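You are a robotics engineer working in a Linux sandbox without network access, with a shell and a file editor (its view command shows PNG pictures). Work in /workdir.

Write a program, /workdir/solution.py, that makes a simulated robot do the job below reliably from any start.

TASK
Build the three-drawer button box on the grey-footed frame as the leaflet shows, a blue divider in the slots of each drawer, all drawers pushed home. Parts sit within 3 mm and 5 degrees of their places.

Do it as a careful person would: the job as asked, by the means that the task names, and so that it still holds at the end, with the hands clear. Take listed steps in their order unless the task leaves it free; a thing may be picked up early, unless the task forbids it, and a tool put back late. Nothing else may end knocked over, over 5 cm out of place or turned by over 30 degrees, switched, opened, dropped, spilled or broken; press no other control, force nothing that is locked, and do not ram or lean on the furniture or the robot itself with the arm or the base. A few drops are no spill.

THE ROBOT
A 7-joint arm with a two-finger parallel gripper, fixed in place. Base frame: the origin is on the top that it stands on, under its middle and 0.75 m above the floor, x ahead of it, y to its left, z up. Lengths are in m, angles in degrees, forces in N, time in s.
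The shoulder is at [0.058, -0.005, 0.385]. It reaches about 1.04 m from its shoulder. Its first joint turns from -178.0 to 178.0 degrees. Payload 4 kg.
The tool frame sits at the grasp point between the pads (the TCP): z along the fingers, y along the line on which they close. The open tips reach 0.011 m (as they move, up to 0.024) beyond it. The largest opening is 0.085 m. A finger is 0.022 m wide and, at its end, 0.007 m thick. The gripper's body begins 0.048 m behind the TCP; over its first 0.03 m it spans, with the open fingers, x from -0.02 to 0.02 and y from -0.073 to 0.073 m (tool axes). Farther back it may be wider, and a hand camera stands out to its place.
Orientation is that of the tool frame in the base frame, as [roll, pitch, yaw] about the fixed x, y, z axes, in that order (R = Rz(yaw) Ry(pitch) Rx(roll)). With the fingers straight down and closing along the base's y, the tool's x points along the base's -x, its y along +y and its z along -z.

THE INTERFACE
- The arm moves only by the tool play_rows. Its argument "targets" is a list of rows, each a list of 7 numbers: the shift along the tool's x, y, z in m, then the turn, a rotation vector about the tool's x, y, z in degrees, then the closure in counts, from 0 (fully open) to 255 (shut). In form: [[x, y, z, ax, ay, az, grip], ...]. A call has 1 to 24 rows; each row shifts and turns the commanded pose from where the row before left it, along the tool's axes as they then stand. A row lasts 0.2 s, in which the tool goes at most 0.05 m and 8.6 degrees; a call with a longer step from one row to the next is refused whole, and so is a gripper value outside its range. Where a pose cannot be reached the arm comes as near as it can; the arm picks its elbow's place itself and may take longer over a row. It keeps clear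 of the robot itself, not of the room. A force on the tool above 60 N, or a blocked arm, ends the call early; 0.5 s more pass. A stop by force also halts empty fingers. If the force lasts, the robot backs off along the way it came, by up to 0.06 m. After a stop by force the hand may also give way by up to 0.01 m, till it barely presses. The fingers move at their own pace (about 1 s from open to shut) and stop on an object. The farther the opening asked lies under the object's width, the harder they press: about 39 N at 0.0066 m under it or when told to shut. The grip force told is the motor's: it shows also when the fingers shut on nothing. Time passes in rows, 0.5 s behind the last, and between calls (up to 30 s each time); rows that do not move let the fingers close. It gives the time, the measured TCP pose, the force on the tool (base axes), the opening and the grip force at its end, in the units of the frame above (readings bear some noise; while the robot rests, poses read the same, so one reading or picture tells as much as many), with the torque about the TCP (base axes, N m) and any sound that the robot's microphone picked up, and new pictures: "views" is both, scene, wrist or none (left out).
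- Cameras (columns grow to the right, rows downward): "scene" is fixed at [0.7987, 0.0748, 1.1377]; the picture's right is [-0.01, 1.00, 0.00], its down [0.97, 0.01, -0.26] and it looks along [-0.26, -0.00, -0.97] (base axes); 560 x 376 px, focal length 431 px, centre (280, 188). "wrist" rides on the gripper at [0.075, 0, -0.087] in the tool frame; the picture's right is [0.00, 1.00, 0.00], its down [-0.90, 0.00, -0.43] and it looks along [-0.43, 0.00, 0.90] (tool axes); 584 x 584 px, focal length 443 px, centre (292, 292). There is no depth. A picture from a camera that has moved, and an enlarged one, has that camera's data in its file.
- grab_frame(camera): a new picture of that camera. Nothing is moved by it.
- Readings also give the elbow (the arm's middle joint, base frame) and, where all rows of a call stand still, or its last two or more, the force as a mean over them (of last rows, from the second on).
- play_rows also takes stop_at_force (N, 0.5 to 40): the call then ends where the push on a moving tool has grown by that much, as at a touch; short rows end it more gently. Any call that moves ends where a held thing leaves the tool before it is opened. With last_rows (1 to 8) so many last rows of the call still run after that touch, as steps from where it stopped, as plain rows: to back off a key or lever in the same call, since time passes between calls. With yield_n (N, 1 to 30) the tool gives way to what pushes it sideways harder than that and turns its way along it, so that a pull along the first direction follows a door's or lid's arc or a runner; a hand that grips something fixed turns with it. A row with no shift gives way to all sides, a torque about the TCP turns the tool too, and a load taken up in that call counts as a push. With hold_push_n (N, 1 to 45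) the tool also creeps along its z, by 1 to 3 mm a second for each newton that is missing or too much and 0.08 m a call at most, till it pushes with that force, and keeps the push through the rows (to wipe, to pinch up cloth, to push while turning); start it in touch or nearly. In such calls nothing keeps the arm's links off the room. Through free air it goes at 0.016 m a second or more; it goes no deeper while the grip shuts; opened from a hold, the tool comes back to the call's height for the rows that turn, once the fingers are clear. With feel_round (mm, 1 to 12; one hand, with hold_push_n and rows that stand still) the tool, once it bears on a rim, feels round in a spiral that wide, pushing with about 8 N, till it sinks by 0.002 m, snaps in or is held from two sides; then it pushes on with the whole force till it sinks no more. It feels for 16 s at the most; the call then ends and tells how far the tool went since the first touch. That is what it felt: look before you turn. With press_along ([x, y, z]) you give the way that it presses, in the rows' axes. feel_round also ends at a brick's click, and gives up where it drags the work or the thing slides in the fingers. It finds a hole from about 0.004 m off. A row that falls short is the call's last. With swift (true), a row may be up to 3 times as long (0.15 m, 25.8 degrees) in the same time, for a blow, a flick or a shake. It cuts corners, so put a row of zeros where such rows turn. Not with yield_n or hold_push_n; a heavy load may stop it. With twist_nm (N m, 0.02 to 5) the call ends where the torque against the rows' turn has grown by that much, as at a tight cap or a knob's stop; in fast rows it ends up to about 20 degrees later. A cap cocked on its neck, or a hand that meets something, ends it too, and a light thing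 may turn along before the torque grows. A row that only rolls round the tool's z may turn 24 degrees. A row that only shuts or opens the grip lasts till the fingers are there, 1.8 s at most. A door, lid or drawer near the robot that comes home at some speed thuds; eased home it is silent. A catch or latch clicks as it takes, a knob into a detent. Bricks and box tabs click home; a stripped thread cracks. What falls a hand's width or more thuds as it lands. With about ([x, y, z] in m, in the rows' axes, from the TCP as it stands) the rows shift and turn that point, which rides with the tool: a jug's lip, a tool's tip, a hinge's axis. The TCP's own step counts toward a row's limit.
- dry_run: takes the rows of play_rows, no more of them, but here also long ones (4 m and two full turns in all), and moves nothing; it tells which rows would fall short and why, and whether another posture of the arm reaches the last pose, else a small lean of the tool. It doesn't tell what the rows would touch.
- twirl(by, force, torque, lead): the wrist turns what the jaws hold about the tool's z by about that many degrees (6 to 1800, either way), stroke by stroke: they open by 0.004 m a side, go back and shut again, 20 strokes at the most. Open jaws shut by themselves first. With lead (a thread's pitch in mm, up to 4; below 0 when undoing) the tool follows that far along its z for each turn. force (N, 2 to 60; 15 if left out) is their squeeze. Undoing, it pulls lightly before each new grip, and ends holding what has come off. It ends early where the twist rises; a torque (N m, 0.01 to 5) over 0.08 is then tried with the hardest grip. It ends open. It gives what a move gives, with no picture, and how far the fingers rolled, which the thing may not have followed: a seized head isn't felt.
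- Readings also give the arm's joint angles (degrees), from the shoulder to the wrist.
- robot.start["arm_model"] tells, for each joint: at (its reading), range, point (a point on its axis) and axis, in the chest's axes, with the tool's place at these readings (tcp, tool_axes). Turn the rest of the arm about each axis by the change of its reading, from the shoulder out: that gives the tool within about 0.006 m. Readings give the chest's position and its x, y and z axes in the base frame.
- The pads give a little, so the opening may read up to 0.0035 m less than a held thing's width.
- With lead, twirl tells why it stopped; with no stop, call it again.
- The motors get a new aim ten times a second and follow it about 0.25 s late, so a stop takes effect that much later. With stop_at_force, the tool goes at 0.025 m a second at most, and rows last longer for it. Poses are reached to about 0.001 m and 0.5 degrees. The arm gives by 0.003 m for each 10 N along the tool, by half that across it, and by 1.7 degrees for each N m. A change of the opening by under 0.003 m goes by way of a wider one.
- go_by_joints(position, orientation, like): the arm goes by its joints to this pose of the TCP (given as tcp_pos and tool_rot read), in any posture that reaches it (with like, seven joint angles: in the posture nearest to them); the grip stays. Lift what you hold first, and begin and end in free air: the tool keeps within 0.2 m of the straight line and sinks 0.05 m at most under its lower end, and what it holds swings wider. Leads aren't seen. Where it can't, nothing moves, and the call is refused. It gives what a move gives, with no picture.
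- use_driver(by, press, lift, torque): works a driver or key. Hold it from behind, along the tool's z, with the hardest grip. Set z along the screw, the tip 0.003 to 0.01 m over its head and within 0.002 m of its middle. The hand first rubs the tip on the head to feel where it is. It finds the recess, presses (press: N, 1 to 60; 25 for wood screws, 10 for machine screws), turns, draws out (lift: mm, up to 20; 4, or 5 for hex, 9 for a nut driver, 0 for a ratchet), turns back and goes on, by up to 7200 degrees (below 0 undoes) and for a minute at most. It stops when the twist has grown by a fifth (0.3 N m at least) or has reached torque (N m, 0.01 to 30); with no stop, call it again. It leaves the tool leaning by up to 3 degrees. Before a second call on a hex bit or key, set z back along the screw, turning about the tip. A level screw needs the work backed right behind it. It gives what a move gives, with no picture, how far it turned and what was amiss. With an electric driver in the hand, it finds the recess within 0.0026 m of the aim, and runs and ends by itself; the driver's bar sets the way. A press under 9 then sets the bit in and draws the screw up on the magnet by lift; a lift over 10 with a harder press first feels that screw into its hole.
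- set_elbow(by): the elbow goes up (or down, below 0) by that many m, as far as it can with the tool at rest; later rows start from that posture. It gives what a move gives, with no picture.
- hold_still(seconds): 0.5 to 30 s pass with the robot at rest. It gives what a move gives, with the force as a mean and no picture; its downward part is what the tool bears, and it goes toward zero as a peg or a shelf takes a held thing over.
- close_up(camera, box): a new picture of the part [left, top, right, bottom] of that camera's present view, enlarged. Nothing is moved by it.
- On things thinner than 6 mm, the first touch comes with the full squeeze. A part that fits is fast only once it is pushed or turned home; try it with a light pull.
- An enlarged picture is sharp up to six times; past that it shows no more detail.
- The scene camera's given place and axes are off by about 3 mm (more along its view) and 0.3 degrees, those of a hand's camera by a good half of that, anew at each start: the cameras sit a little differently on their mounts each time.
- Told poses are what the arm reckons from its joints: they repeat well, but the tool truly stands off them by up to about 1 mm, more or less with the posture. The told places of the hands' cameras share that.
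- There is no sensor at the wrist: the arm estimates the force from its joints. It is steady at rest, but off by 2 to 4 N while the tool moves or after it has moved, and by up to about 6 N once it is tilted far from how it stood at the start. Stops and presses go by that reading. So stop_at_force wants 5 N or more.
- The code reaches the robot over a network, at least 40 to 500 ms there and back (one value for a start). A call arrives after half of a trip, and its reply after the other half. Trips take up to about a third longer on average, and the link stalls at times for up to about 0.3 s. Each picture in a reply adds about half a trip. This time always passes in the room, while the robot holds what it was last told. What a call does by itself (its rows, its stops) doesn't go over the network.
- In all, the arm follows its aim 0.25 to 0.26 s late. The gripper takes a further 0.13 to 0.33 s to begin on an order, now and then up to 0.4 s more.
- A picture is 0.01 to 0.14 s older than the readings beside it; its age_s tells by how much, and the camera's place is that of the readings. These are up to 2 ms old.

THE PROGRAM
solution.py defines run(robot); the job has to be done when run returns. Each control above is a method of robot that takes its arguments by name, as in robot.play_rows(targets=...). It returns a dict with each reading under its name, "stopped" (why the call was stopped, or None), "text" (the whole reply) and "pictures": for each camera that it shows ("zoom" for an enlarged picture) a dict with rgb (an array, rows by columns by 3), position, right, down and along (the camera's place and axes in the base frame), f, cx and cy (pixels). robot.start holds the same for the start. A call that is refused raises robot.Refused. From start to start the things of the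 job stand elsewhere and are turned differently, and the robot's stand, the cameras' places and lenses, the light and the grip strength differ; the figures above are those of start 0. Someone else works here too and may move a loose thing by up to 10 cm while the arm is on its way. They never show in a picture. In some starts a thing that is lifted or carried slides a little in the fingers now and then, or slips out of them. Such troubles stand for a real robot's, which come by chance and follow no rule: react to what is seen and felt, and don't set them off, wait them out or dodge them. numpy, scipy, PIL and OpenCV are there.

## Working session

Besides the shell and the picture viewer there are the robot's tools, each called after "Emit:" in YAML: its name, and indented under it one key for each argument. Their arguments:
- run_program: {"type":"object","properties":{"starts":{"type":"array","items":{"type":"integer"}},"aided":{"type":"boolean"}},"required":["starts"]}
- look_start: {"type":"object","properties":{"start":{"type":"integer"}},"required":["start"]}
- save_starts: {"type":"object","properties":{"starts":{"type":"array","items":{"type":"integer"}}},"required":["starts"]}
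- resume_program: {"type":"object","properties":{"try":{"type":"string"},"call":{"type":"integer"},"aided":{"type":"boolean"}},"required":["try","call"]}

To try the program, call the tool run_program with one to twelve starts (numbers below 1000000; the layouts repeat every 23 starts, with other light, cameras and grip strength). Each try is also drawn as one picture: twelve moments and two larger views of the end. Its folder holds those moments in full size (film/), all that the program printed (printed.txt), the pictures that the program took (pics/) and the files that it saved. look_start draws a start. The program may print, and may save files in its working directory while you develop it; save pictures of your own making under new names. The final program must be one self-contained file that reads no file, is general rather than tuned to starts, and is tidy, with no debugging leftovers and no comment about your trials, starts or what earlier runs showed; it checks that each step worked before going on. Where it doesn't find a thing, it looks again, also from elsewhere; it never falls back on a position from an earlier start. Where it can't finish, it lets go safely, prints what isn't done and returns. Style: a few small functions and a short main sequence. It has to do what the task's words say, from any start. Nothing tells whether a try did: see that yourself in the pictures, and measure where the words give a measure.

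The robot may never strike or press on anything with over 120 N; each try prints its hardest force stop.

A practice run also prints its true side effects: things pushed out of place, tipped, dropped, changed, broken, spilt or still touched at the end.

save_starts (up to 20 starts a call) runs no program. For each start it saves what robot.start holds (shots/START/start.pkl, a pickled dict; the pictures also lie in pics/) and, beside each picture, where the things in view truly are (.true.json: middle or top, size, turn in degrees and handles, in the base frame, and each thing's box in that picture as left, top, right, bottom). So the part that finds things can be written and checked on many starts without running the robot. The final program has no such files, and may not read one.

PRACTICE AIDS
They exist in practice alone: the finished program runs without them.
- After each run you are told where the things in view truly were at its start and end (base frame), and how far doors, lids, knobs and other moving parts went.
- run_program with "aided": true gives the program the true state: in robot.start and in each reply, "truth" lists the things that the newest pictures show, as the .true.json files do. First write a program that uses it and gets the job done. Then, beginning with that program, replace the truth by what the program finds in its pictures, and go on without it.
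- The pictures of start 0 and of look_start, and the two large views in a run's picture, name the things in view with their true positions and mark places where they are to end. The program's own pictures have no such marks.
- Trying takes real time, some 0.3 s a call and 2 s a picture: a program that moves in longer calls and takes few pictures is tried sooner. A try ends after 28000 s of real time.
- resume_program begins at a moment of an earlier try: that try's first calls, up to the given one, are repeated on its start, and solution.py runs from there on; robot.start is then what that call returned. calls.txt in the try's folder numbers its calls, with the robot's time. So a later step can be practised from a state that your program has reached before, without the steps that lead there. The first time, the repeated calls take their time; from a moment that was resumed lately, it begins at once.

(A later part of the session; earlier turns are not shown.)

```bash
cd /workdir && cat src/e_plan.py src/c_survey.py
```

```text
# ---------------------------------------------------------------- planning

Wall = collections.namedtuple('Wall', 'middle along shifts depths side width', defaults=(0, 3))
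Grasp = collections.namedtuple('Grasp', 'cost opened closed roll width opening dip', defaults=(0,))    # the tool in the part's frame
Target = collections.namedtuple('Target', 'host seat pull', defaults=(0,))  # a drawer goes in `pull` short of its seat
Plan = collections.namedtuple('Plan', 'cost part grasp target', defaults=(np.inf, None, None, None))

# Walls to pinch: the middle of the edge, its direction, shifts along it, depths of the fingertips, the side to come from.
FRAME_WALLS = [Wall((x, y, 50), 90 * (y == 0), (0, 22 if y else 15), (34, 22)) for x, y in ((58, 0), (-58, 0), (0, 58.5))]
WALLS = {
    'frame': FRAME_WALLS,
    'base': FRAME_WALLS,
    'tray': [Wall((x, y, 26), 90 * (y == 0), (0, 20), (18,)) for x, y in ((58, 0), (-58, 0), (0, 58.5), (0, -58.5))],
    'drawer': [Wall((0, -56.5, 43), 0, (37, 34), (23, 17)), Wall((0, 56.5, 43), 0, (24,), (23,)),
               Wall((53.5, 0, 43), 90, (0, 25), (23,)), Wall((-53.5, 0, 43), 90, (0, 25), (23,))],
    'divider': [Wall((0, 0, 38), 90, (0, 20, 32), (21, 14, 9)),
                *(Wall((side / 60, 0, 19), 90, (0, 15), (5.2,), side, 38) for side in (90, -90))],
}


@functools.cache
def grasps(kind):
    """Ways to pinch a part. For more reach the hand may lean along the wall, or across it, which tips the part up
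    as the fingers close. A lying divider can be taken by its two long edges, or scooped up where it overhangs."""
    found, part = [], Thing(kind, pose())
    for wall in WALLS[kind]:
        for shift, depth, turn, lean in itertools.product(sorted({*wall.shifts, *np.negative(wall.shifts)}), wall.depths,
                                                          (0, 180), (0, 15, -15, 30, -30, 45, -45)):
            pinch = (pose(wall.middle, (0, 0, wall.along)) @ pose(turn=(wall.side, 0, 0))
                     @ pose((shift, 0, -depth / 2), (0, 0, turn)))
            tool = pointing((0, 0, -depth / 2), 0, lean)
            tool = moved(tool, (-14 * tool[0, 2], 0, 11 * abs(tool[2, 0]) - 24 * tool[2, 2]))
            if hand(pinch @ tool, wall.width + PLAY, wall.width / 2 + 1).grown((2, 0, 2)).gap([part]) < 0.2:
                continue
            cost = abs(lean) / 15 + abs(abs(shift) - wall.shifts[0]) / 20 + (wall.depths[0] - depth) / 4
            cost += 1.5 * (shift * np.cos(np.radians(turn)) > 20)       # the camera would look past its end
            plain = Grasp(cost, pinch @ tool, pinch @ tool, 0, wall.width, wall.width + PLAY)
            found.append(plain)
            for roll in (10, -10, 20, -20, 28, -28) * (not wall.side):
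                opened = pinch @ pose(turn=(roll, 0, 0)) @ tool
                tips_up = (opened @ inv(plain.closed))[2, 3] > 0 or kind == 'divider'
                if tips_up and hand(opened, plain.opening).gap([part]) > 1.5:
                    found.append(plain._replace(cost=cost + abs(roll) * 0.6, opened=opened, roll=abs(roll)))
            for roll in (45, -45) * (kind == 'divider' and depth == 9):
                opened = pose(turn=(0, roll, 0)) @ raised(plain.closed, -9.5)      # the divider slides out as it tips up
                found.append(plain._replace(cost=cost + 4, opened=opened, opening=35, dip=16))
    return sorted(found, key=lambda grasp: grasp.cost)


def approach(part, grasp):
    """Tool poses that lead to a grasp. To scoop, one finger goes in under the overhanging edge and lifts it."""
    tool = part.pose @ grasp.opened
    low = raised(tool, -grasp.dip)
    return [*2 * [moved(low, 18 * part.pose[:3, 2])], low, low, tool] if grasp.dip else [tool]


def effort(tool, opening, things):
    """How awkward it is to come down to a tool pose among those things; infinite where it can't be done."""
    cost = strain(tool) + strain(raised(tool, 60)) if tool[2, 2] < -0.6 else np.inf
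    if cost == np.inf:
        return cost
    gap = min(hand(raised(tool, height), opening, 1.5).gap(things) for height in (0, 60, 130))
    return cost + 10 / gap if gap > 2 else np.inf


def picking_effort(job, part, grasp):
    *before, tool = approach(part, grasp)
    things = job.things(part)
    if before and (abs(part.pose[2, 0]) < 0.99 or any(hand(t, grasp.opening).gap(things) < -1 for t in before[1:3])):
        return np.inf
    return effort(tool, grasp.opening, things)


def goal_of(target):
    return target.seat if target.host is None else target.host.pose @ target.seat


def entry_of(target):
    return goal_of(target) @ pose((0, -target.pull, 0))


def placing_effort(job, part, tool, width, target):
    """Effort of putting a part on a target, with the tool at that pose in the part's frame."""
    ends = [entry_of(target), goal_of(target)] if target.pull else [goal_of(target)]
    cost = max(effort(end @ tool, width + PLAY, job.things(part)) for end in ends) + (30 - target.pull) / 10 * (target.pull > 0)
    others = job.things(part, *job.stack * (target.host is not None))
    return cost if cost < np.inf and part.at(entry_of(target)).gap(others) > 2.5 else np.inf


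def targets_for(job, kind):
    """The ways in which a part of that kind can go onto the box."""
    host = job.stack[-1] if kind == 'divider' else job.top_frame
    turns = (0, 180) if kind in ('divider', 'tray') else (0,)
    pulls = (30, 15, 4) if kind == 'drawer' else (0,)
    return [Target(host, pose(SEATS[kind], (0, 0, turn)), pull) for turn in turns for pull in pulls]


def picks(job, part):
    """The grasps by which a part can be taken as it lies, each with its cost."""
    for grasp in grasps(part.kind):
        cost = grasp.cost + picking_effort(job, part, grasp)
        if cost < np.inf:
            yield Plan(cost, part, grasp)


def best_transfer(job, starts, targets):
    """The cheapest plan that goes on from one of the picks, given by rising grasp cost, to one of the targets."""
    best = Plan()
    for cost, part, grasp, _ in starts:
        if grasp.cost > best.cost:
            break
        for target in targets if cost < best.cost else ():
            plan = Plan(cost + placing_effort(job, part, grasp.closed, grasp.width, target), part, grasp, target)
            best = cheapest([best, plan])
    return best


def cheapest(plans):
    return min([Plan(), *plans], key=lambda plan: plan.cost)


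@contextlib.contextmanager
def supposing(part, where):
    here, part.pose = part.pose, where
    yield
    part.pose = here


def direct_plan(job, kind):
    """A plan that takes a part straight to the box. A scooped part sits too vaguely in the fingers for that."""
    return cheapest(best_transfer(job, (pick for pick in picks(job, part) if not pick.grasp.dip), targets_for(job, kind))
                    for part in job.loose if part.kind == kind)


def overhang_plan(job, kind):
    """A plan that lays a fallen divider on the rack with its top edge overhanging, where it can be scooped up."""
    seats = [job.fixed['rack'].pose @ spin(yaw) @ pose((side - 25, 0, 24), (0, 90, 0)) @ spin(turn)
             for yaw, side in zip((0, 90, 180, 270), (58, 40, 58, 40)) for turn in (0, 180)]
    plans = []
    for part, seat in itertools.product([t for t in job.loose if t.kind == kind == 'divider'], seats):
        plan = best_transfer(job, picks(job, part), [Target(None, seat)])
        with supposing(part, raised(seat, -4.5)):
            plans.append(plan._replace(cost=plan.cost + cheapest(p for p in picks(job, part) if p.grasp.dip).cost))
    return cheapest(plans)


def free_spots(job, part):
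    """A few spots of bare table, apart from each other, with room for the part; the handiest first."""
    cells = GRID[::2, ::2][around(job.wood, 0, 88)[::2, ::2] > 0.95]
    awkward = abs(norm((cells - SHOULDER)[:, :2], axis=1) - 480) + norm(cells - job.stack[0].middle, axis=1) / 3
    things, spots = job.things(part, job.fixed['table']), []
    room = 40 if part.kind == 'divider' else 12
    for spot in cells[np.argsort(awkward)]:
        if len(spots) < 5 and all(norm(spot - other) > 70 for other in spots):
            if all(part.at(spin(yaw)).resting(spot).gap(things) > room for yaw in (0, 45, 90, 135)):
                spots.append(spot)
    return spots


def rests_for(job, part):
    """Targets that stand a part on bare table."""
    return [Target(None, part.at(spin(yaw)).resting(spot).pose) for spot in free_spots(job, part) for yaw in range(0, 360, 45)]


def detour_plan(job, kind):
    """A plan that sets down the part itself, a neighbour or the bare base elsewhere, so that the step can be done."""
    def cost_with(part, where):
        with supposing(part, where):
            return direct_plan(job, kind).cost

    movable = sorted((t for t in job.loose if t.kind != 'divider'), key=lambda t: norm(t.middle - job.stack[0].middle))
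    in_the_way = [t for t in movable if cost_with(t, raised(t.pose, 2000)) < np.inf]
    for part in in_the_way + [t for t in job.loose if t.kind == kind] + job.stack * (job.done == 0):
        starts, plans = list(picks(job, part)), []
        for target in rests_for(job, part) * bool(starts):
            plan = best_transfer(job, starts, [target])
            if plan.part is not None and sum(p.cost < np.inf for p in plans) < 6:
                plans.append(plan._replace(cost=plan.cost + cost_with(part, target.seat)))
        if cheapest(plans).part is not None:
            return cheapest(plans)
    return Plan()


def choose_plan(job, kind):
    """The most direct plan there is for a step."""
    plans = (planner(job, kind) for planner in (direct_plan, detour_plan, overhang_plan))
    return next((plan for plan in plans if plan.part is not None), Plan())


def drag_for(job, part):
    """Where shut fingertips press on a lying divider, and a shift to where its edges can be pinched."""
    things, bare = job.things(part), GRID[around(job.wood, 0, 56) > 0.9]

    def shift_cost(shift):
        end = (part.middle + shift) * (1, 1, 0)
        gap = min(part.at(moved(raised(part.pose, 4), shift * k / 6)).gap(things) for k in range(1, 7))
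        pinches = [pointing(end + (0, 0, 18), heading(part.pose[:3, 1]) + turn) for turn in (0, 180)]
        free = gap > 0 and norm(bare - end, axis=1).min() < CELL
        return min(effort(tool, 38 + PLAY, things) for tool in pinches) + norm(shift) / 40 if free else np.inf

    def press_cost(tool):
        return max(effort(moved(raised(tool, 4), shift * k / 2), 3, things) for k in range(3))

    shift = min((apply(spin(yaw), (way, 0, 0)) for yaw in range(0, 360, 30) for way in (40, 80, 130, 200)), key=shift_cost)
    press = min((pointing(apply(part.pose, (0, y, 19)), yaw, lean) @ pose((11 * np.sign(lean), 0, -25.5))
                 for y in (0, 35, -35) for lean in (0, 20, -20, 40, -40) for yaw in range(0, 360, 45)), key=press_cost)
    if shift_cost(shift) + press_cost(press) == np.inf:
        raise Trouble('the divider is out of reach')
    return press, shift


def clear_height(job, path, doubt=0):
    """The path, lifted where the hand or its load would otherwise pass close to something.
    What can be moved counts as larger by the doubt."""
    things = [t if t in job.fixed.values() else t.grown(doubt) for t in job.things(job.held)]
    margin = 12 if job.held is None else 20
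    for floor in range(int(min(p[2, 3] for p in path)), 520, 12):
        lifted = [within_reach(raised(p, max(0, floor - p[2, 3]))) for p in path]
        if all(job.gap_at(p, things) > margin for p in lifted):
            return lifted
    raise Trouble('no free way')


def viewpoint(job, thing, tool):
    """A pose a little above the tool pose, and turned like it, that gives a good view of the thing."""
    def cost(where):
        camera = Camera(job.arm.lens, where @ MOUNT, job.carried_at(where))
        _, normals, motion = camera.sight(thing, pose(thing.middle), job.things(thing, job.held), 2)
        rate = np.einsum('ni,nij->nj', normals, motion)
        spread = np.sqrt(np.trace(inv(rate.T @ rate + np.diag(RESTING ** -2))))
        cut_off = np.mean(abs(camera.project(thing.grown(8).corners) - camera.centre).max(1) > camera.centre.min())
        return 3 * spread + 60 / (len(rate) + 1) + 3 * cut_off + norm(where[:3, 3] - tool[:3, 3]) / 150

    level = spin(facing_of(tool))
    spots = [within_reach(moved(tool, apply(level, shift))) for shift in
             itertools.product((-90, -45, 0, 45), (-100, -50, 0, 50, 100), (35, 65, 100, 150))]
    things = job.things(job.held)
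    free = [s for s in spots if posture(s)[5] < 108
            and min(job.gap_at(s, things), job.gap_at(s, [thing.grown((60, 60, 0))])) > 15]
    return min(free, key=cost, default=within_reach(raised(tool, 200)))


# ---------------------------------------------------------------- finding things on the table

CELL = 8
GRID = np.stack(np.meshgrid(np.arange(-500, 1200, CELL), np.arange(-900, 1100, CELL), [0.0]), -1)[:, :, 0]
LEANING = pose((0, -76, 0), (-30, 0, 0))                    # the leaflet, about its middle
BOX_SLANTS = [apply(spin(yaw), (slant, 0, 0)) for slant in (11, 24) for yaw in range(0, 360, 45)]
DIVIDER_SLANTS = [(0, 30, 0), (0, 50, 0), (0, 70, 0), (0, 90, 0), (14, 90, 14), (-14, 90, -14)]


def materials(view):
    """Per pixel: how much it looks like wood, like something grey, like something blue, and like an edge."""
    yellow, (grey, level) = view.image[..., 1], view.levels
    maps = np.dstack([yellow >= level, yellow < level, np.clip(grey - yellow - 0.1, 0, 0.3), norm(view.edge_field(1), axis=2)])
    return cv2.GaussianBlur(maps.astype(np.float32), (0, 0), 0.4 * CELL * view.scale(view.eye * [1, 1, 0]))


def table_maps(view, height):
    """The materials as they lie on a level plane at that height."""
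    return cv2.split(sample(materials(view), view.project(GRID + [0, 0, height])))


def around(cells, inner, outer):
    """Mean of a map over a ring about each cell."""
    steps = np.arange(-(outer // CELL), outer // CELL + 1) * CELL
    radius = np.hypot(steps, steps[:, None])
    kernel = ((radius >= inner) & (radius <= outer)).astype(np.float32)
    return abs(cv2.filter2D(cells, -1, kernel / kernel.sum(), borderType=cv2.BORDER_CONSTANT))


def peaks(score, least, count):
    top = (score >= cv2.dilate(score, np.ones((13, 13)))) & (score > least)
    return list(GRID[top][np.argsort(-score[top])[:count]])


def box_spots(view, height=25):
    wood, grey, _, edges = table_maps(view, height)
    return peaks(around(grey, 0, 56) ** 3 * around(wood, 80, 112) * around(edges, 40, 72) ** 0.5, 0.04, 12)


def divider_spots(view):
    wood, _, blue, _ = table_maps(view, 25)
    return peaks(around(blue, 0, 56) * around(wood, 0, 96), 0.0005, 4)


def find_leaflet(view):
    """The leaning sheet: print within its outline and wood along its foot and sides."""
    _, grey, _, edges = table_maps(view, 130)
    spots = peaks(around(grey * edges, 0, 136) * around(grey, 0, 136) ** 2, 0, 3)
    cells = np.vstack([GRID[::2, ::2][norm(GRID[::2, ::2] - spot, axis=2) < 200] for spot in spots])[:, None]
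    wood, grey, _, edges = cv2.split(materials(view))
    printed = cv2.GaussianBlur(grey * edges, (0, 0), 20 * view.scale(spots[0]))
    inside = [(x, 0, z) for x in np.linspace(-195, 195, 9) for z in np.linspace(15, 290, 7)]
    outside = [(x, 0, -15) for x in range(-200, 201, 40)] + [(x, 0, z) for x in (-225, 225) for z in range(15, 200, 40)]
    best = []
    for yaw in range(0, 360, 5):
        rest = spin(yaw) @ LEANING
        ray = view.eye - cells[:, 0]
        facing = np.clip(-ray @ rest[:3, 1] / norm(ray, axis=1), 0, 1)
        score = facing * (sample(printed - 0.1 * grey - wood, view.project(cells + apply(rest, inside))).sum(1)
                          + sample(0.5 * wood - printed, view.project(cells + apply(rest, outside))).sum(1))
        best.append((score.max(), pose(cells[score.argmax(), 0]) @ rest))
    return locate(view, Thing('leaflet', max(best, key=lambda pair: pair[0])[1]), (24, 24, 0, 0, 0, 6))


def has_foot(view, frame):
    """Whether there is grey foot, not wood, beside the walls of a frame."""
    rim = apply(frame.pose, [(x, y, 0.2) for x in (-67, 67) for y in range(-36, 37, 8)])
    yellow = sample(view.image, view.project(rim)[None])[0, ~frame.hides(rim, view.eye), 1]
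    return 2 * np.sum(yellow < np.mean(view.levels)) > len(yellow)


def blue_only(view, known):
    """The view with all edges blurred away but those of blue things that aren't known yet."""
    blue = functools.reduce(lambda rest, thing: rest & ~view.outline(thing.grown(2)), known, view.blue)
    keep = cv2.GaussianBlur(cv2.dilate(np.float32(blue), np.ones((13, 13))), (0, 0), 3)
    smooth, result = cv2.GaussianBlur(view.image, (0, 0), 12), copy.copy(view)
    result.image, result.fields = smooth + keep[..., None] * (view.image - smooth), {}
    return result


def blueness(view, thing):
    inside = view.outline(thing)
    return np.sum(view.blue & inside) / (inside.sum() + 1)


def plausible(view, fit):
    return fit.corners[:, 2].min() > -25 and (fit.kind != 'divider' or blueness(view, fit) > 0.7)


def foot_cut(view, divider):
    """How much is cut off the two corners at a divider's foot."""
    steps, cut = np.array(list(itertools.product(np.arange(-8, 3, 0.25), repeat=2))), 0
    for end in (1, -1):
        points = apply(divider.pose, (0, 54.3 * end, 0) + steps @ [(0, end, 0), (0, 0, -1)])
        blue = steps[sample(np.float32(view.blue), view.project(points)[None])[0] > 0.5]
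        cut += blue.max(0, initial=-8).sum() - blue.sum(1).max(initial=-16)
    return cut


def settled(view, fit, others):
    """A fallen part's fit, or a level one on the table or the rack if that suits the view about as well.
    A lying divider's cut corners tell which edge is its foot."""
    up, ray = fit.pose[2, :3], fit.middle - view.eye
    level = fit.turned(Rotation.align_vectors([up], [np.eye(3)[abs(up).argmax()] * np.sign(max(up, key=abs))])[0]
                       .as_rotvec(degrees=True))
    drops = level.corners[:, 2].min() - np.array([0, 6, 18] if fit.kind == 'divider' else [0])
    levels = [locate(view, level.at(moved(level.pose, -ray * drop / ray[2])), (3, 3, 0, 0, 0, 2), others) for drop in drops]
    best = max(levels + [fit], key=lambda t: t.share + t.surplus / 400 - 0.08 * (t is fit))
    flipped, tilt = best.turned((180, 0, 0)), best.pose[2, 2]
    if fit.kind == 'divider' and (tilt < 0 if abs(tilt) > 0.9 else foot_cut(view, flipped) > foot_cut(view, best) + 1):
        best.pose = flipped.pose
    return best


def identify_fallen(view, spot, kind, others, reach):
    """The best fit near a spot for a part that lies flat or at a slant."""
    part = Thing(kind, pose())
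    slants, height = (DIVIDER_SLANTS, 9) if kind == 'divider' else (BOX_SLANTS, 0)
    rests = [part.turned(slant).resting((0, 0, height)) for slant in slants]
    fits = [locate_fallen(view, guess, others) for guess in guesses(view, spot, rests, others, reach, 8)]
    return settled(view, max(fits, key=lambda t: (plausible(view, t), t.surplus)), others)


# ---------------------------------------------------------------- measuring the part in the hand

def strip_marks(view, tool):
    """A held divider shows edge-on as a blue strip. Gives the rows of its ends and of its crease, NaN where unseen."""
    columns = np.arange(-24, 25) + int(view.centre[0])
    weight = np.clip(view.levels[0] - view.image[:, columns, 1] - 0.13, 0, 0.1)
    rows, line = np.arange(len(weight)), weight @ columns / (weight.sum(1) + 1e-9)
    slope = np.gradient(sample(view.image, np.c_[line, rows][None])[0], axis=0)
    slope = norm(slope - cv2.blur(slope, (1, 15)), axis=1)
    front, back = view.project(apply(tool, [(11, 0, 20), (-11, 0, -12)]))[:, 1].astype(int)
    bare = rows[weight.sum(1) < 0.1]
    top, bottom = bare[bare < front].max(initial=-1), bare[bare > back].min(initial=len(rows))
    inner = rows[top + 9:front - 30]
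    crease = inner[slope[inner].argmax()] if slope[inner].max(initial=0) > 0.02 else np.nan
    return np.array([top + 0.5 if 0 <= top < front - 1 else np.nan,
                     bottom - 0.5 if back + 1 < bottom < len(rows) else np.nan, crease])


def slid_divider(view, held, tool, others):
    """The least slide in the fingers that accounts for the divider's marks, unless two of them are where they were.
    The crease is faint and easily mistaken, so it counts only if it nearly agrees."""
    corners, marks = np.array(list(itertools.product((0,), (54.3, -54.3), (38, 3)))), strip_marks(view, tool)
    if any(thing.hides(apply(held.pose, corners[1::2]), view.eye).any() for thing in others):
        corners[1::2], marks[2] = corners[::2], np.nan

    def slid(slide):
        return shifted(held, tool, (slide[0], 0, slide[1], 0, slide[2], 0))

    def misses(slide):
        rows = view.project(apply(slid(slide).pose, corners))[:, 1]
        top, bottom, crease = [rows.min(), rows.max(), rows[::2].min()] - marks
        return np.array([top, bottom, 3 * np.tanh(crease / 3)])

    if np.sum(abs(misses(np.zeros(3))) < 1.5) >= 2:
        return held
    fit = slid(least_squares(lambda slide: np.r_[np.nan_to_num(misses(slide)), slide / (3, 6, 3)], np.zeros(3)).x)
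    if fit.error(held.pose) > 10:
        raise Slid('the divider has moved in the fingers')
    return fit


def slid_box(view, held, tool, others):
    """The small slide in the fingers that accounts for a box part's traced edges, if enough of them show."""
    fit = polish(view, held, tool, SLIDING, others)
    if fit.count < 35:
        return held
    if fit.share < 0.65:
        fit = max((locate(view, shifted(held, tool, (0, 0, sunk, 0, turn, 0)), (2, 0, 2, 0, 1, 0), others, SLIDING, tool)
                   for sunk in (0, 3, 6) for turn in (-2, 0, 2)), key=lambda t: t.surplus - t.error(held.pose) / 3)
        if fit.share < 0.78 or fit.error(held.pose) > 7:
            raise Slid(f'the {held.kind} has moved in the fingers')
    return fit


def traced(view, thing):
    """The thing with only the edges that the view shows clearly, each moved to just where it shows."""
    points, directions = view.visible(thing)
    pixels, normals, _ = view.sight(thing, pose())
    miss, contrast = view.nearest_edges(pixels, normals, 2.5)
    points, clear = apply(view.to_camera, points), (contrast > 0.025) & (abs(miss) < 2)
    points[:, :2] += miss[:, None] * normals * points[:, 2:] / view.focal
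    edges = apply(inv(view.to_camera @ thing.pose), points[clear]), directions[clear] @ thing.pose[:3, :3]
    return Thing(thing.kind, thing.pose, thing.boxes, edges)


def in_hand(view, held, tool, others):
    """Where the held part is. A slide counts if it is too large for noise and suits the part's edges as well."""
    divider = held.kind == 'divider'
    firm = locate(view, held, (0, 3 * divider, 0, 0, 0, 0), others, FIRM, tool)
    slid = (slid_divider if divider else slid_box)(view, firm, tool, others)
    if slid.error(firm.pose) < (1.3 if divider else 0.6):
        return firm
    slid = polish(view, slid, tool, FIRM, others)
    return slid if slid.share > firm.share - 0.06 else firm
```

```bash
cd /workdir && cat src/f_job.py
```

```text
# ---------------------------------------------------------------- looking

class Job:
    """What is known of the table: fixed things, loose parts, the box so far, and the part in the hand."""

    def __init__(self, robot):
        self.arm, self.loose, self.stack = Arm(robot), [], []
        self.fixed = {kind: Thing(kind, pose()) for kind in ('stand', 'table')}
        self.held = self.grip = self.plan = self.dropped = self.wood = None
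        self.rests = []         # where the held part is set down if it doesn't go onto the box
        self.box_seen = False
        self.misses = 0         # how often the present step's part has been tried in its seat

    @property
    def done(self):
        return max(0, len(self.stack) - 1)

    @property
    def top_frame(self):
        return [t for t in self.stack if t.kind in ('base', 'frame')][-1]

    @property
    def known(self):
        return self.loose + self.stack * self.box_seen

    def things(self, *without):
        return [t for t in [*self.fixed.values(), *self.loose, *self.stack] if t not in without]

    def carried_at(self, tool):
        return [hand(tool, max(18, self.arm.width))] + ([] if self.held is None else [self.held.at(tool @ self.grip)])

    def gap_at(self, tool, things):
        return min(carried.gap(things) for carried in self.carried_at(tool))

    def missing(self):
        needed = collections.Counter(STEPS[self.done:] + [self.done] * (not self.box_seen))
        return needed - collections.Counter(t.kind for t in [*self.loose, self.held] if t)

    def move(self, thing, where):
        """Takes a thing's new pose; a frame of the box takes the whole box along."""
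        thing.pose = where
        if thing in self.stack:
            for part, place in zip(self.stack, PLACES):
                part.pose = where @ pose(place - PLACES[self.stack.index(thing)])

    def add(self, thing):
        if thing.kind == self.done:
            self.stack, self.box_seen = self.stack or [Thing('base', thing.pose)], True
            self.move(self.stack[0], thing.pose)
        else:
            self.loose.append(thing)

    def forget(self, thing):
        if thing in self.stack:
            self.box_seen = False
        self.loose = [t for t in self.loose if t is not thing]


def close_up(job, camera, view, spot):
    half = int(min(125 * view.scale(spot), view.size.min() / 2 - 1))
    u, v = np.clip(view.project(spot), half, view.size - half - 1).astype(int).tolist()
    close = job.arm.view(camera, [u - half, v - half, u + half, v + half])
    close.blockers = view.blockers
    return close


def levelled(thing, height):
    return thing.at(pose((*thing.pose[:2, 3], height), (0, 0, heading(thing.pose[:3, 0]))))


def search_boxes(job, camera, view):
    """Identifies what stands at each likely spot, until no box part is missing."""
    frame, tray, drawer = (Thing(kind, pose()) for kind in ('frame', 'tray', 'drawer'))
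    box = Thing(job.done, pose((0, 0, 8)))
    spots = box_spots(view)
    if job.done and not job.box_seen:
        spots = [job.stack[0].middle] + box_spots(view, job.stack[-1].middle[2] * 0.7) + spots
    for spot in spots:
        if set(job.missing()) - {'divider'} and all(norm((t.middle - spot)[:2]) > 60 for t in job.known):
            close = close_up(job, camera, view, spot + (0, 0, 25))
            found = identify(close, spot, [frame, tray, drawer, box], job.known, reach=36)
            if found.kind in ('frame', 0):
                found = identify(close, found.middle, [box if has_foot(close, found) else frame], job.known, reach=12)
            if found.share > GOOD and found.kind in job.missing():
                job.add(levelled(found, 8 * (found.kind == job.done)))


def search_dividers(job, camera, view):
    """Picks the dividers out of each blue spot; the three standing ones tell where their rack is."""
    for spot in divider_spots(view):
        if 'divider' not in job.missing():
            return
        close = close_up(job, camera, view, spot + (0, 0, 25))
        while 'divider' in job.missing():
            dividers = [t for t in job.known if t.kind == 'divider']
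            blue = blue_only(close, dividers)
            found = identify(blue, spot, [Thing('divider', pose((0, 0, 6)))], job.known, reach=66)
            rest = levelled(found, 6)
            if 'rack' in job.fixed:
                fallen = identify_fallen(blue, spot, 'divider', job.known, reach=66)
                if plausible(blue, fallen) and fallen.surplus > found.surplus + 10:
                    found = rest = fallen
            if found.share < 0.5 or found.surplus < 10 or blueness(blue, found) < 0.2:
                break
            job.add(rest)
            if len(dividers) == 2 and 'rack' not in job.fixed and not job.done:
                middle = np.mean([t.middle for t in dividers + [rest]], 0) * (1, 1, 0)
                job.fixed['rack'] = Thing('rack', pose(middle, (0, 0, heading(rest.pose[:3, 0]))))


def search_dropped(job, camera, view):
    """Looks for a box part at a slant, below where it left the hand."""
    if job.dropped is not None and job.dropped.kind in set(job.missing()) - {'divider'}:
        spot = job.dropped.middle * (1, 1, 0)
        found = identify_fallen(close_up(job, camera, view, spot + (0, 0, 25)), spot, job.dropped.kind, job.known, 66)
        if found.share > GOOD and found.surplus > 40 and plausible(view, found):
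            job.add(found)


def wall_behind(leaflet, rack):
    """The room's wall is just behind the leaflet's prop, and runs along the table as the rack does."""
    yaw = heading(leaflet.pose[:3, 0])
    yaw += wrap(4 * (heading(rack.pose[:3, 0]) - yaw)) / 4
    return Thing('wall', pose(leaflet.middle * (1, 1, 0), (0, 0, yaw)))


def park(job, turn, lean):
    """Draws the arm in toward its stand, clear of the scene camera's view, with the wrist camera looking out."""
    arm = job.arm
    bearing = np.clip(heading(1000 * np.array(arm.robot.start['pictures']['scene']['position']) - SHOULDER) + turn, -100, 70)
    goal = pointing(apply(spin(bearing), (360, 0, 450)) + SHOULDER * (1, 1, 0), bearing, lean)
    if arm.tool[2, 3] < 360:
        arm.follow(within_reach(raised(arm.tool, 360 - arm.tool[2, 3])))
    if hand(goal, arm.width).gap(job.fixed.values()) > 30:
        arm.swing(goal)


def survey(job):
    """Looks for everything that is missing, with both cameras and from one place after another."""
    for place in [None] * bool(job.stack) + [(0, 25), (-50, 35), (50, 35), (0, 55), (0, 0)]:
        if place:
            park(job, *place)
        else:
            travel(job, within_reach(raised(job.arm.tool, 140)))
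        for camera in ('scene', 'wrist') if place else ('wrist', 'scene'):
            view = job.arm.view(camera)
            view.blockers = job.carried_at(job.arm.tool)
            if camera == 'scene' and place:
                job.wood = table_maps(view, 0)[0]
                leaflet = find_leaflet(view)
                if leaflet.share > GOOD:
                    job.fixed['leaflet'] = leaflet.grown(8)
            for search in (search_boxes, search_dropped, search_dividers):
                search(job, camera, view)
            if 'leaflet' in job.fixed and 'rack' in job.fixed:
                job.fixed['wall'] = wall_behind(job.fixed['leaflet'], job.fixed['rack'])
            if not job.missing() and 'leaflet' in job.fixed:
                return


def look(job):
    """A wrist view, with the held part measured anew in it, since it may slide in the fingers."""
    view, tool, part = job.arm.view('wrist'), job.arm.tool, job.held
    if part is not None:
        if job.arm.width < 1:
            raise Trouble('the hand is empty')
        fit = in_hand(view, part.at(tool @ job.grip), tool, job.things())
        if fit.count and fit.share < 0.4:
            raise Slid(f'the {part.kind} cannot be made out in the fingers')
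        part.pose, job.grip = fit.pose, inv(tool) @ fit.pose
        view.blockers.append(fit.grown(1))
    return view


def refresh(job, view, things, reach, slack=RESTING):
    """Measures anew those of the things that the view shows well."""
    for thing in things:
        fit = locate(view, thing, (reach, reach, 0, 0, 0, 2), job.things(thing), slack)
        if fit.share > GOOD and fit.surplus > 25:
            thing.pose = fit.pose


def refresh_drawer(job, view, drawer):
    """Measures the box's top drawer anew. If it has come out, it counts as a loose part again."""
    home, out = (locate(view, drawer, (1.5, reach, 0, 0, 0, 2), job.things(drawer), KNOWN, drawer.pose) for reach in (1.5, 24))
    if out.share > max(GOOD, home.share + 0.1) and out.error(drawer.pose) > 3 or 0 < max(out.share, home.share) < 0.55:
        drawer.pose = out.pose
        job.loose.append(job.stack.pop())
        raise Trouble('the drawer has come out')
    refresh(job, view, [drawer], 1.5, KNOWN)


def sight(job, thing, tool, doubt=(100, 100, 0)):
    """Goes to look at a thing with the hand turned as at that tool pose, and measures it.
    A drawer of the box is found by way of its frame."""
    travel(job, viewpoint(job, thing, tool), doubt)
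    view, outer = look(job), job.top_frame if thing in job.stack else thing
    perched = thing.kind == 'divider' and thing.gap(job.stack) > 5      # it may stand on the rack, or on the table
    fit = locate(view, outer, (16, 16, 12 * perched, 0, 0, 7), job.things(outer))
    if thing in job.loose and (fit.share < 0.85 or not thing.upright):
        fallen = settled(view, locate_fallen(view, fit, job.things(thing)), job.things(thing))
        fit = fallen if fallen.share > fit.share + 0.1 or not thing.upright else fit
    if fit.share < GOOD or not (fit.upright or plausible(view, fit)):
        job.forget(thing)
        raise Trouble(f'the {thing.kind} is not where it was')
    job.move(outer, fit.pose)
    if thing is not outer:
        refresh_drawer(job, view, thing)
    refresh(job, view, [t for t in job.things(thing, *job.stack) if t.kind in ('frame', 'drawer', 'tray', 'rack')], 10)
    return view


# ---------------------------------------------------------------- handling

DITHERS = [(0, 0, 0), (0, 0, 0), (0.8, 0, 0), (-0.8, 0, 0), (0, -0.8, 0)]     # added to the aim, try by try


def travel(job, goal, doubt=0, down=True):
    """Goes up, across just clear of everything, and down to the goal, or else stays above it."""
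    job.arm.glide(clear_height(job, route(job.arm.tool, goal), doubt))
    if down:
        job.arm.follow(goal, goal)


def pinch(job, part, grasp):
    """Closes the fingers on a part; gives the part as it should then be."""
    arm, (*before, tool) = job.arm, approach(part, grasp)
    travel(job, [*before, tool][0], down=False)
    arm.grip(grasp.opening)
    feel = 4 * (grasp.width > 3)        # beside a flat divider, the fingertips feel for what it lies on
    if arm.ease(*before, raised(tool, -feel), step=5) > 3 + 1.5 * feel:
        raise Trouble(f'the fingers met something on the way to the {part.kind}')
    if feel:
        arm.follow(raised(arm.tool, 1.2))
    miss = offset(tool, arm.tool) * (1, 0, 1, 0, 1, 0)
    arm.grip(0)
    job.forget(part)
    if not 0.9 * grasp.width - 1.2 < arm.width < grasp.width + 2.5 + (grasp.roll + grasp.dip) / 3:
        raise Trouble(f'the fingers did not close on the {part.kind} as they should')
    return part.at(arm.tool @ inv(grasp.closed @ pose(miss[:3], miss[3:])))


def unwind(job, tool):
    """Takes the twist out of the arm, if it has grown, on the way to high above a tool pose."""
    arm = job.arm
    if abs(arm.joints[2]) > 50 or abs(arm.joints[4]) > 90:
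        arm.follow(within_reach(raised(arm.tool, 360 - arm.tool[2, 3])))
        arm.swing(within_reach(raised(tool, 360 - tool[2, 3])))


def fetch(job, plan):
    """Pinches the plan's part, notes how it shows in the fingers, and lifts it off."""
    arm, part, grasp, believed = job.arm, plan.part, plan.grasp, plan.part.pose
    unwind(job, part.pose @ grasp.opened)
    sight(job, part, raised(part.pose @ grasp.opened, 20))
    if part.error(believed) > 35 or picking_effort(job, part, grasp) == np.inf:
        raise Trouble(f'the {part.kind} lies otherwise than it seemed')
    fit = pinch(job, part, grasp)
    if part.kind != 'divider':
        view, slack = arm.view('wrist'), FIRM + SLIDING * (0.5 + grasp.roll / 8)
        fit = locate(view, fit, (0, 2, 0, 0, 0, 0), job.things(part), FIRM, arm.tool)
        fit = traced(view, locate(view, fit, (1.5, 0, grasp.roll / 8, 0, 0, 0), (), slack, arm.tool))
    job.held, job.plan, job.grip, part.edges = part, plan, inv(arm.tool) @ fit.pose, fit.edges
    job.rests = [plan.target] * (plan.target.host is None)
    if part.kind != 'divider' and part.upright and part.corners[:, 2].min() < 5:
        job.rests.append(Target(None, part.pose))
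        job.wood[norm((GRID - part.middle)[..., :2], axis=2) < 90] = 1
    arm.follow(raised(arm.tool, 20), step=8)


def let_go(job, where):
    part, job.held = job.held, None
    part.pose, part.edges = where, None
    job.arm.release()
    if part in job.stack:
        job.box_seen = True
    else:
        job.loose.append(part)


def resting_place(job):
    """Where the held part can be set down: as planned, where it came from, on a bare spot, or straight below."""
    part, below = job.held, job.held.at(job.arm.tool @ job.grip)
    start = [Plan(0, part, job.plan.grasp._replace(closed=inv(job.grip)))]
    for targets in [*([rest] for rest in job.rests), rests_for(job, part)]:
        plan = best_transfer(job, start, targets)
        if plan.part is not None:
            return plan.target.seat
    return below.resting(below.middle * (1, 1, 0)).pose


def set_down(job):
    """Lowers the held part until it bears, allowing that it may hang low in the fingers, and lets go."""
    place = resting_place(job)
    travel(job, raised(place, 45) @ inv(job.grip), (0, 0, 45), down=False)
    job.arm.ease(raised(place, -1) @ inv(job.grip), step=4, force=10)
    let_go(job, place)


def way_in(kind, target):
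    """Offsets from the seat, in the axes of the host, through which a part goes home.
    A close-fitting part goes in tilted, its low end first and then against its wall, which makes room for the other."""
    out = -target.pull
    if kind == 'drawer':
        return [pose((-2.3, out, 54), (0, 4, 0)), *2 * [pose((-2.3, out, 45.5), (0, 4, 0))],
                *2 * [pose((0.9, out, 45.5), (0, 4, 0))], pose((1.2, out, 39)), pose((0, out, 30)), pose((0, out, 2)),
                *3 * [pose((0, 0.8, 2))], pose((0, 0.8, -1))]
    if kind == 'divider':
        return [pose((0, -3, 46), (-5, 0, 0)), *2 * [pose((0, -3, 37), (-5, 0, 0))],
                *2 * [pose((0, 0.7, 37), (-5, 0, 0))], pose((0, 1, 32)), pose((0, 0.7, -1))]
    return [pose((0, 0, 13)), pose((0, 0, -1))]


def insert(job, target):
    """Lowers the held part into its seat, sliding a drawer home, and checks that it sits there."""
    arm, part, way = job.arm, job.held, way_in(job.held.kind, target)

    def tool_at(step):
        return target.host.pose @ pose(DITHERS[job.misses % len(DITHERS)]) @ step @ target.seat @ inv(job.grip)

    sight(job, target.host, raised(tool_at(way[0]), -10))
    travel(job, raised(tool_at(way[0]), 4))
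    refresh(job, look(job), [target.host], 3, KNOWN)
    arm.settle(tool_at(way[0]))
    arm.ease(*map(tool_at, way[1:]))
    job.misses += 1
    look(job)
    if part.error(goal_of(target)) > 3.5:
        raise Trouble(f'the {part.kind} did not go home')


def in_place(job, part, target):
    """Whether the part that was let go is seen to sit in its place."""
    view = sight(job, part, job.arm.tool, 0)
    if part.kind in ('drawer', 'divider'):
        refresh(job, view, [target.host], 3, KNOWN)
    free, seated = (polish(view, part.at(p), p, KNOWN, job.things(part)) for p in (part.pose, goal_of(target)))
    if seated.share > free.share - 0.05:    # seen nearly edge-on, a part fits several poses alike
        part.pose = seated.pose
    return part.error(goal_of(target)) < 2.8


def install(job):
    """Puts the held part onto the box, in the handiest way that its grip allows."""
    part, width = job.held, job.plan.grasp.width
    target = min(targets_for(job, part.kind), key=lambda t: placing_effort(job, part, inv(job.grip), width, t))
    insert(job, target)
    let_go(job, part.pose)
    if not any(in_place(job, part, target) for _ in range(2)):
        raise Trouble(f'the {part.kind} is not in its place')
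    job.forget(part)
    job.stack.append(part)
    job.misses = 0


def drag(job, part):
    """Draws a lying divider into the open with the shut fingertips."""
    arm, (press, shift) = job.arm, drag_for(job, part)
    travel(job, raised(press, 20), down=False)
    arm.grip(0)
    arm.ease(raised(press, -20), step=5)
    arm.follow(moved(raised(arm.tool, -3), shift), step=15)


def make_way(job, kind):
    """Has the parts that can't be taken looked for anew, and first draws a fallen divider out of its corner."""
    print(f'No {kind} can be taken as things lie')
    for part in [t for t in job.loose if t.kind == kind]:
        job.forget(part)
        if kind == 'divider' and not part.upright:
            drag(job, part)


def attempt(job, kind):
    """One go at a step of the leaflet: its part is put in, or something is moved to make that possible."""
    if job.missing():
        survey(job)
    if not job.box_seen or 'rack' not in job.fixed:
        raise Trouble('the grey-footed frame or the rack is not to be seen')
    if job.held is None:
        plan = choose_plan(job, kind)
        if plan.part is None:
            return make_way(job, kind)
        fetch(job, plan)
    if job.plan.target.host is not None and job.held.kind == kind:
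        install(job)
    else:
        set_down(job)


def recover(job, put_back):
    """Gets the hand clear, and sets a held part down if asked to."""
    arm = job.arm
    if job.held is not None and arm.width < 1:
        job.dropped, job.held = job.held.at(arm.tool @ job.grip), None
    if job.held is None:
        arm.release()
    arm.follow(clear_height(job, [arm.tool])[0], step=10)
    if put_back and job.held is not None:
        set_down(job)


def build(job):
    """Works through the steps; a part that has slid, or missed its seat three times, is gripped anew."""
    goes, trouble = collections.Counter(), None
    while job.done < len(STEPS) and goes[job.done] < 20:
        goes[job.done] += 1
        try:
            if trouble:
                recover(job, put_back=isinstance(trouble, Slid) or job.misses % 3 == 0 < job.misses)
            trouble = attempt(job, STEPS[job.done])
        except Trouble as error:
            print(f'Step {job.done + 1}: {error}')
            trouble = error


def run(robot):
    job = Job(robot)
    build(job)
    with contextlib.suppress(Trouble):
        recover(job, put_back=True)
    with contextlib.suppress(Trouble):
        job.arm.follow(within_reach(raised(job.arm.tool, 100)))
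    if job.done < len(STEPS):
        print('Not done:', ', '.join(STEPS[job.done:]))
```

```bash
cd /workdir && cat src/b_vision.py; ls runs/033_start19 runs/033_start19/film | head -80
```

```text
# ---------------------------------------------------------------- fitting shapes to pictures

RESTING = np.array([50, 50, 2, 0.3, 0.3, 50])       # how far a fit may stray from its guess, per axis
FALLEN = np.array([50, 50, 50, 20, 20, 20])         # the same for a thing that may lie at a slant,
KNOWN = np.array([2, 2, 0.3, 0.1, 0.1, 0.5])        # for one that has just been measured,
SLIDING = np.array([1, 1e-3, 1, 1e-3, 0.5, 1e-3])   # for a part that slides between the pads,
FIRM = np.array([1e-3, 5, 1e-3, 1, 1e-3, 0.5])      # and for one that doesn't, in the tool's axes
GOOD = 0.65                                         # share of a thing's edge points that a sound fit matches


def sample(image, pixels):
    return cv2.remap(image, pixels.astype(np.float32), None, cv2.INTER_LINEAR)


def colour_levels(yellow):
    """The yellowness of grey things, and that above which a pixel is wood."""
    level = cv2.threshold(np.uint8(np.clip(128 + 128 * yellow, 0, 255)), 0, 1, cv2.THRESH_OTSU)[0] / 128 - 1
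    return np.median(yellow[yellow <= level + 0.01]), level


class Camera:
    """A camera at a pose, with the things known to be in its way."""

    def __init__(self, picture, where, blockers=()):
        self.eye, self.to_camera, self.blockers = where[:3, 3], inv(where), list(blockers)
        self.focal, self.centre = picture['f'], np.array([picture['cx'], picture['cy']]) - 0.5
        self.size = np.array(picture['rgb'].shape[1::-1])

    def project(self, points):
        local = apply(self.to_camera, points)
        return local[..., :2] / np.maximum(local[..., 2:], 1) * self.focal + self.centre

    def scale(self, point):
        """Pixels per mm at that point."""
        return self.focal / norm(point - self.eye)

    def outline(self, thing):
        """Which pixels lie within the thing's outline."""
        vertices = apply(thing.pose, [vertex for box in thing.boxes for vertex in itertools.product(*box.T)])
        hull = cv2.convexHull(np.int32(16 * self.project(vertices)))
        return cv2.fillConvexPoly(np.zeros(self.size[::-1], np.uint8), hull, 1, shift=4) > 0

    def visible(self, thing, others=(), stride=1):
        """The thing's edge points that are in plain view, and their directions."""
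        points, directions = (part[::stride] for part in thing.edges or edge_points(thing.kind))
        points, directions = apply(thing.pose, points), directions @ thing.pose[:3, :3].T
        pixels = self.project(points)
        seen = ((pixels > 4) & (pixels < self.size - 5)).all(1)
        for blocker in others if thing.edges else (thing, *self.blockers, *others):
            seen[seen] = ~blocker.hides(points[seen], self.eye)
        return points[seen], directions[seen]

    def sight(self, thing, pivot, others=(), stride=1):
        """The visible edge points as pixels, normals, and pixel motion per mm and degree about the pivot."""
        points, directions = self.visible(thing, others, stride)
        pixels = self.project(points)
        along = self.project(points + 0.1 * directions) - pixels
        normals = along[:, ::-1] * [-1, 1] / (norm(along, axis=1, keepdims=True) + 1e-9)
        axes = pivot[:3, :3].T
        moves = [*axes, *(np.radians(np.cross(axis, points - pivot[:3, 3])) for axis in axes)]
        return pixels, normals, np.stack([(self.project(points + 0.01 * m) - pixels) / 0.01 for m in moves], 2)


class View(Camera):
    """A camera with its picture, held as brightness and yellowness."""

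    def __init__(self, picture, where, blockers=(), levels=None):
        super().__init__(picture, where, blockers)
        red, green, blue = cv2.split(cv2.GaussianBlur(np.log(picture['rgb'].astype(np.float32) + 12), (0, 0), 0.7))
        self.image, self.fields = np.dstack([(red + green + blue) / 3, (red + green) / 2 - blue]), {}
        self.levels = levels or colour_levels(self.image[..., 1])

    @property
    def blue(self):
        return self.image[..., 1] < self.levels[0] - 0.2

    def edge_field(self, blur):
        """Edge direction at each pixel as a doubled-angle vector, spread over about so many pixels."""
        level = max(0, round(2 * np.log2(blur / 0.7)))
        if level not in self.fields:
            dx, dy = (cv2.Sobel(self.image, -1, *order) / 8 for order in ((1, 0), (0, 1)))
            field = np.dstack([(dx * dx - dy * dy).sum(2), (2 * dx * dy).sum(2)])
            field /= norm(field, axis=2, keepdims=True) + 0.025 ** 2
            field = cv2.GaussianBlur(field, (0, 0), 0.7 * 2 ** (level / 2))
            self.fields[level] = field / (norm(field, axis=2, keepdims=True) + 0.7 * 2 ** (-level / 3))
        return self.fields[level]

    def nearest_edges(self, pixels, normals, reach):
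        """Distance along each normal to the nearest clear edge in the picture, and its contrast."""
        steps = np.arange(-reach - 1.5, reach + 1.51, 0.5)
        line = pixels[:, None] + steps[:, None] * normals[:, None]
        profile = sum(sample(self.image, line + k * normals[:, None, ::-1] * [-1, 1]) for k in (-1.5, 0, 1.5)) / 3
        slope = norm(profile[:, 2:] - profile[:, :-2], axis=2)
        before, here, after, steps = slope[:, :-2], slope[:, 1:-1], slope[:, 2:], steps[2:-2]
        merit = ((here > before) & (here >= after)) * np.minimum(here, 0.06) * np.exp(-1.4 * (steps / reach) ** 2)
        best = np.arange(len(pixels)), merit.argmax(1)
        fine = 0.25 * (before - after)[best] / np.minimum((before - 2 * here + after)[best], -1e-9)
        return steps[best[1]] + np.clip(fine, -0.5, 0.5), here[best] * (merit[best] > 0)


def shifted(thing, pivot, motion):
    return thing.at(pivot @ pose(motion[:3], motion[3:]) @ inv(pivot) @ thing.pose)


def strides(thing, step):
    """Shifts and turns that move the thing's edges by about that step."""
    return step * np.repeat([1, 120 / np.ptp(thing.boxes, (0, 1)).max()], 3)


def scan(view, thing, pivot, reach, step, others=()):
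    """Tries a grid of motions about the pivot; gives the best score and its match."""
    pixels, normals, motion = view.sight(thing, pivot, others, 3 if step > 3 else 1)
    if len(pixels) < 8:
        return 0, thing
    counts = np.round(reach / strides(thing, step) + 0.3).astype(int)
    grid = np.array(list(itertools.product(*[np.arange(-n, n + 1) for n in counts]))) * strides(thing, step)
    tried = pixels + (grid @ motion.reshape(-1, 6).T).reshape(len(grid), -1, 2)
    wanted = np.c_[normals[:, 0] ** 2 - normals[:, 1] ** 2, 2 * normals[:, 0] * normals[:, 1]]
    field = view.edge_field(0.6 * step * view.scale(thing.middle))
    scores = sample(field, tried).reshape(len(grid), -1) @ wanted.ravel() / (len(pixels) + 8)
    return scores.max(), shifted(thing, pivot, grid[scores.argmax()])


def polish(view, thing, pivot, slack, others=()):
    """Fits all six axes to the nearest edges; the result tells its share and surplus of matched edge points,
    among those that the free axes can move."""
    total, tolerance = np.zeros(6), max(1, 0.4 * view.scale(thing.middle))
    for reach in np.array([4, 3, 3, 2.5, 2.5, 2, 2, 2]) * tolerance:
        fitted = shifted(thing, pivot, total)
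        pixels, normals, motion = view.sight(fitted, pivot, others)
        rate = np.einsum('ni,nij->nj', normals, motion)
        telling = norm(rate * slack, axis=1) > 0.1 * slack.max() * view.scale(thing.middle)
        if telling.sum() < 20:
            fitted.share, fitted.surplus, fitted.count = 0, -np.inf, 0
            return fitted
        miss, contrast = view.nearest_edges(pixels, normals, reach)
        weight = np.clip(contrast / 0.04 - 0.25, 0, 1) / (1 + (3 * miss / reach) ** 2) ** 2
        total += np.linalg.solve(rate.T * weight @ rate + np.diag(1 / slack ** 2),
                                 rate.T @ (weight * miss) - total / slack ** 2)
    contrast = (contrast * (abs(miss) < tolerance))[telling]
    fitted.share, fitted.surplus = np.mean(contrast > 0.015), np.sum(np.clip(contrast / 0.05, 0, 1) - 0.45)
    fitted.count = len(contrast)
    return fitted


def locate(view, thing, reach, others=(), slack=RESTING, pivot=None):
    """Coarse-to-fine fit of a thing that is within that reach (three shifts, three turns) of its pose."""
    reach, step = np.array(reach, float), max(reach) / 4
    pivot = pose(thing.middle) if pivot is None else pivot
    finest = max(0.5, 1.2 / view.scale(thing.middle))
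    while step > 1.2 * finest:
        thing = scan(view, thing, pivot, reach, step, others)[1]
        reach, step = np.minimum(reach, strides(thing, 1.5 * step)), step / 2.5
    return polish(view, scan(view, thing, pivot, reach, finest, others)[1], pivot, slack, others)


def locate_fallen(view, thing, others=()):
    """Fits a thing that may lie at a slant: by turns its place in the picture, and its depth and slant."""
    step, pivot = 5, pose(thing.middle)
    pivot[:3, :3] = Rotation.align_vectors([view.eye - thing.middle], [(0, 0, 1)])[0].as_matrix()
    while step > max(0.5, 1 / view.scale(thing.middle)):
        for counts in 2 * [(2, 2, 0, 0, 0, 2), (0, 0, 4, 3, 3, 0)]:
            thing = scan(view, thing, pivot, strides(thing, step) * counts, step, others)[1]
        step /= 1.7
    return polish(view, thing, pivot, FALLEN, others)


def guesses(view, spot, rests, others, reach, count):
    """The best rough matches near a spot on the table among things at rest, each tried at every yaw."""
    turned = [thing.at(pose((*spot[:2], 0), (0, 0, yaw)) @ thing.pose) for thing in rests for yaw in range(0, 360, 15)]
    found = [scan(view, t, pose(t.middle), (reach, reach, 0, 0, 0, 6), min(reach / 7, 6), others) for t in turned]
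    return [thing for _, thing in sorted(found, key=lambda pair: -pair[0])[:count]]


def identify(view, spot, rests, others=(), reach=30):
    """The best fit near a spot among things that stand upright."""
    fine = min(2 * reach / 7, 12)
    fits = [locate(view, guess, strides(guess, fine) * [1, 1, 0, 0, 0, 1], others)
            for thing in rests for guess in guesses(view, spot, [thing], others, reach, 4)]
    return max(fits, key=lambda t: t.surplus)
runs/033_start19:
calls.txt
film
film.png
log.pkl
pics
printed.txt
solution.py
state101.pkl
state106.pkl
state109.pkl
state114.pkl
state119.pkl
state124.pkl
state129.pkl
state134.pkl
state25.pkl
state50.pkl
state56.pkl
state61.pkl
state66.pkl
state71.pkl
state76.pkl
state81.pkl
state86.pkl
state91.pkl
state96.pkl
v001.jpg
v002.jpg
v003.jpg
v004.jpg
v005.jpg
v006.jpg
v007.jpg
v008.jpg
v009.jpg
v010.jpg
v011.jpg
v012.jpg
v013.jpg
v014.jpg
v015.jpg
v016.jpg
v017.jpg
v018.jpg
v019.jpg
v020.jpg
v021.jpg
v022.jpg
v023.jpg
v024.jpg
v025.jpg
v026.jpg
v027.jpg
v028.jpg
v029.jpg
v030.jpg
v031.jpg
v032.jpg
v033.jpg
v034.jpg

runs/033_start19/film:
00_0s.png
01_16s.png
02_41s.png
03_54s.png
04_102s.png
05_126s.png
06_162s.png
07_200s.png
08_239s.png
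09_266s.png
10_318s.png
11_371s.png
```

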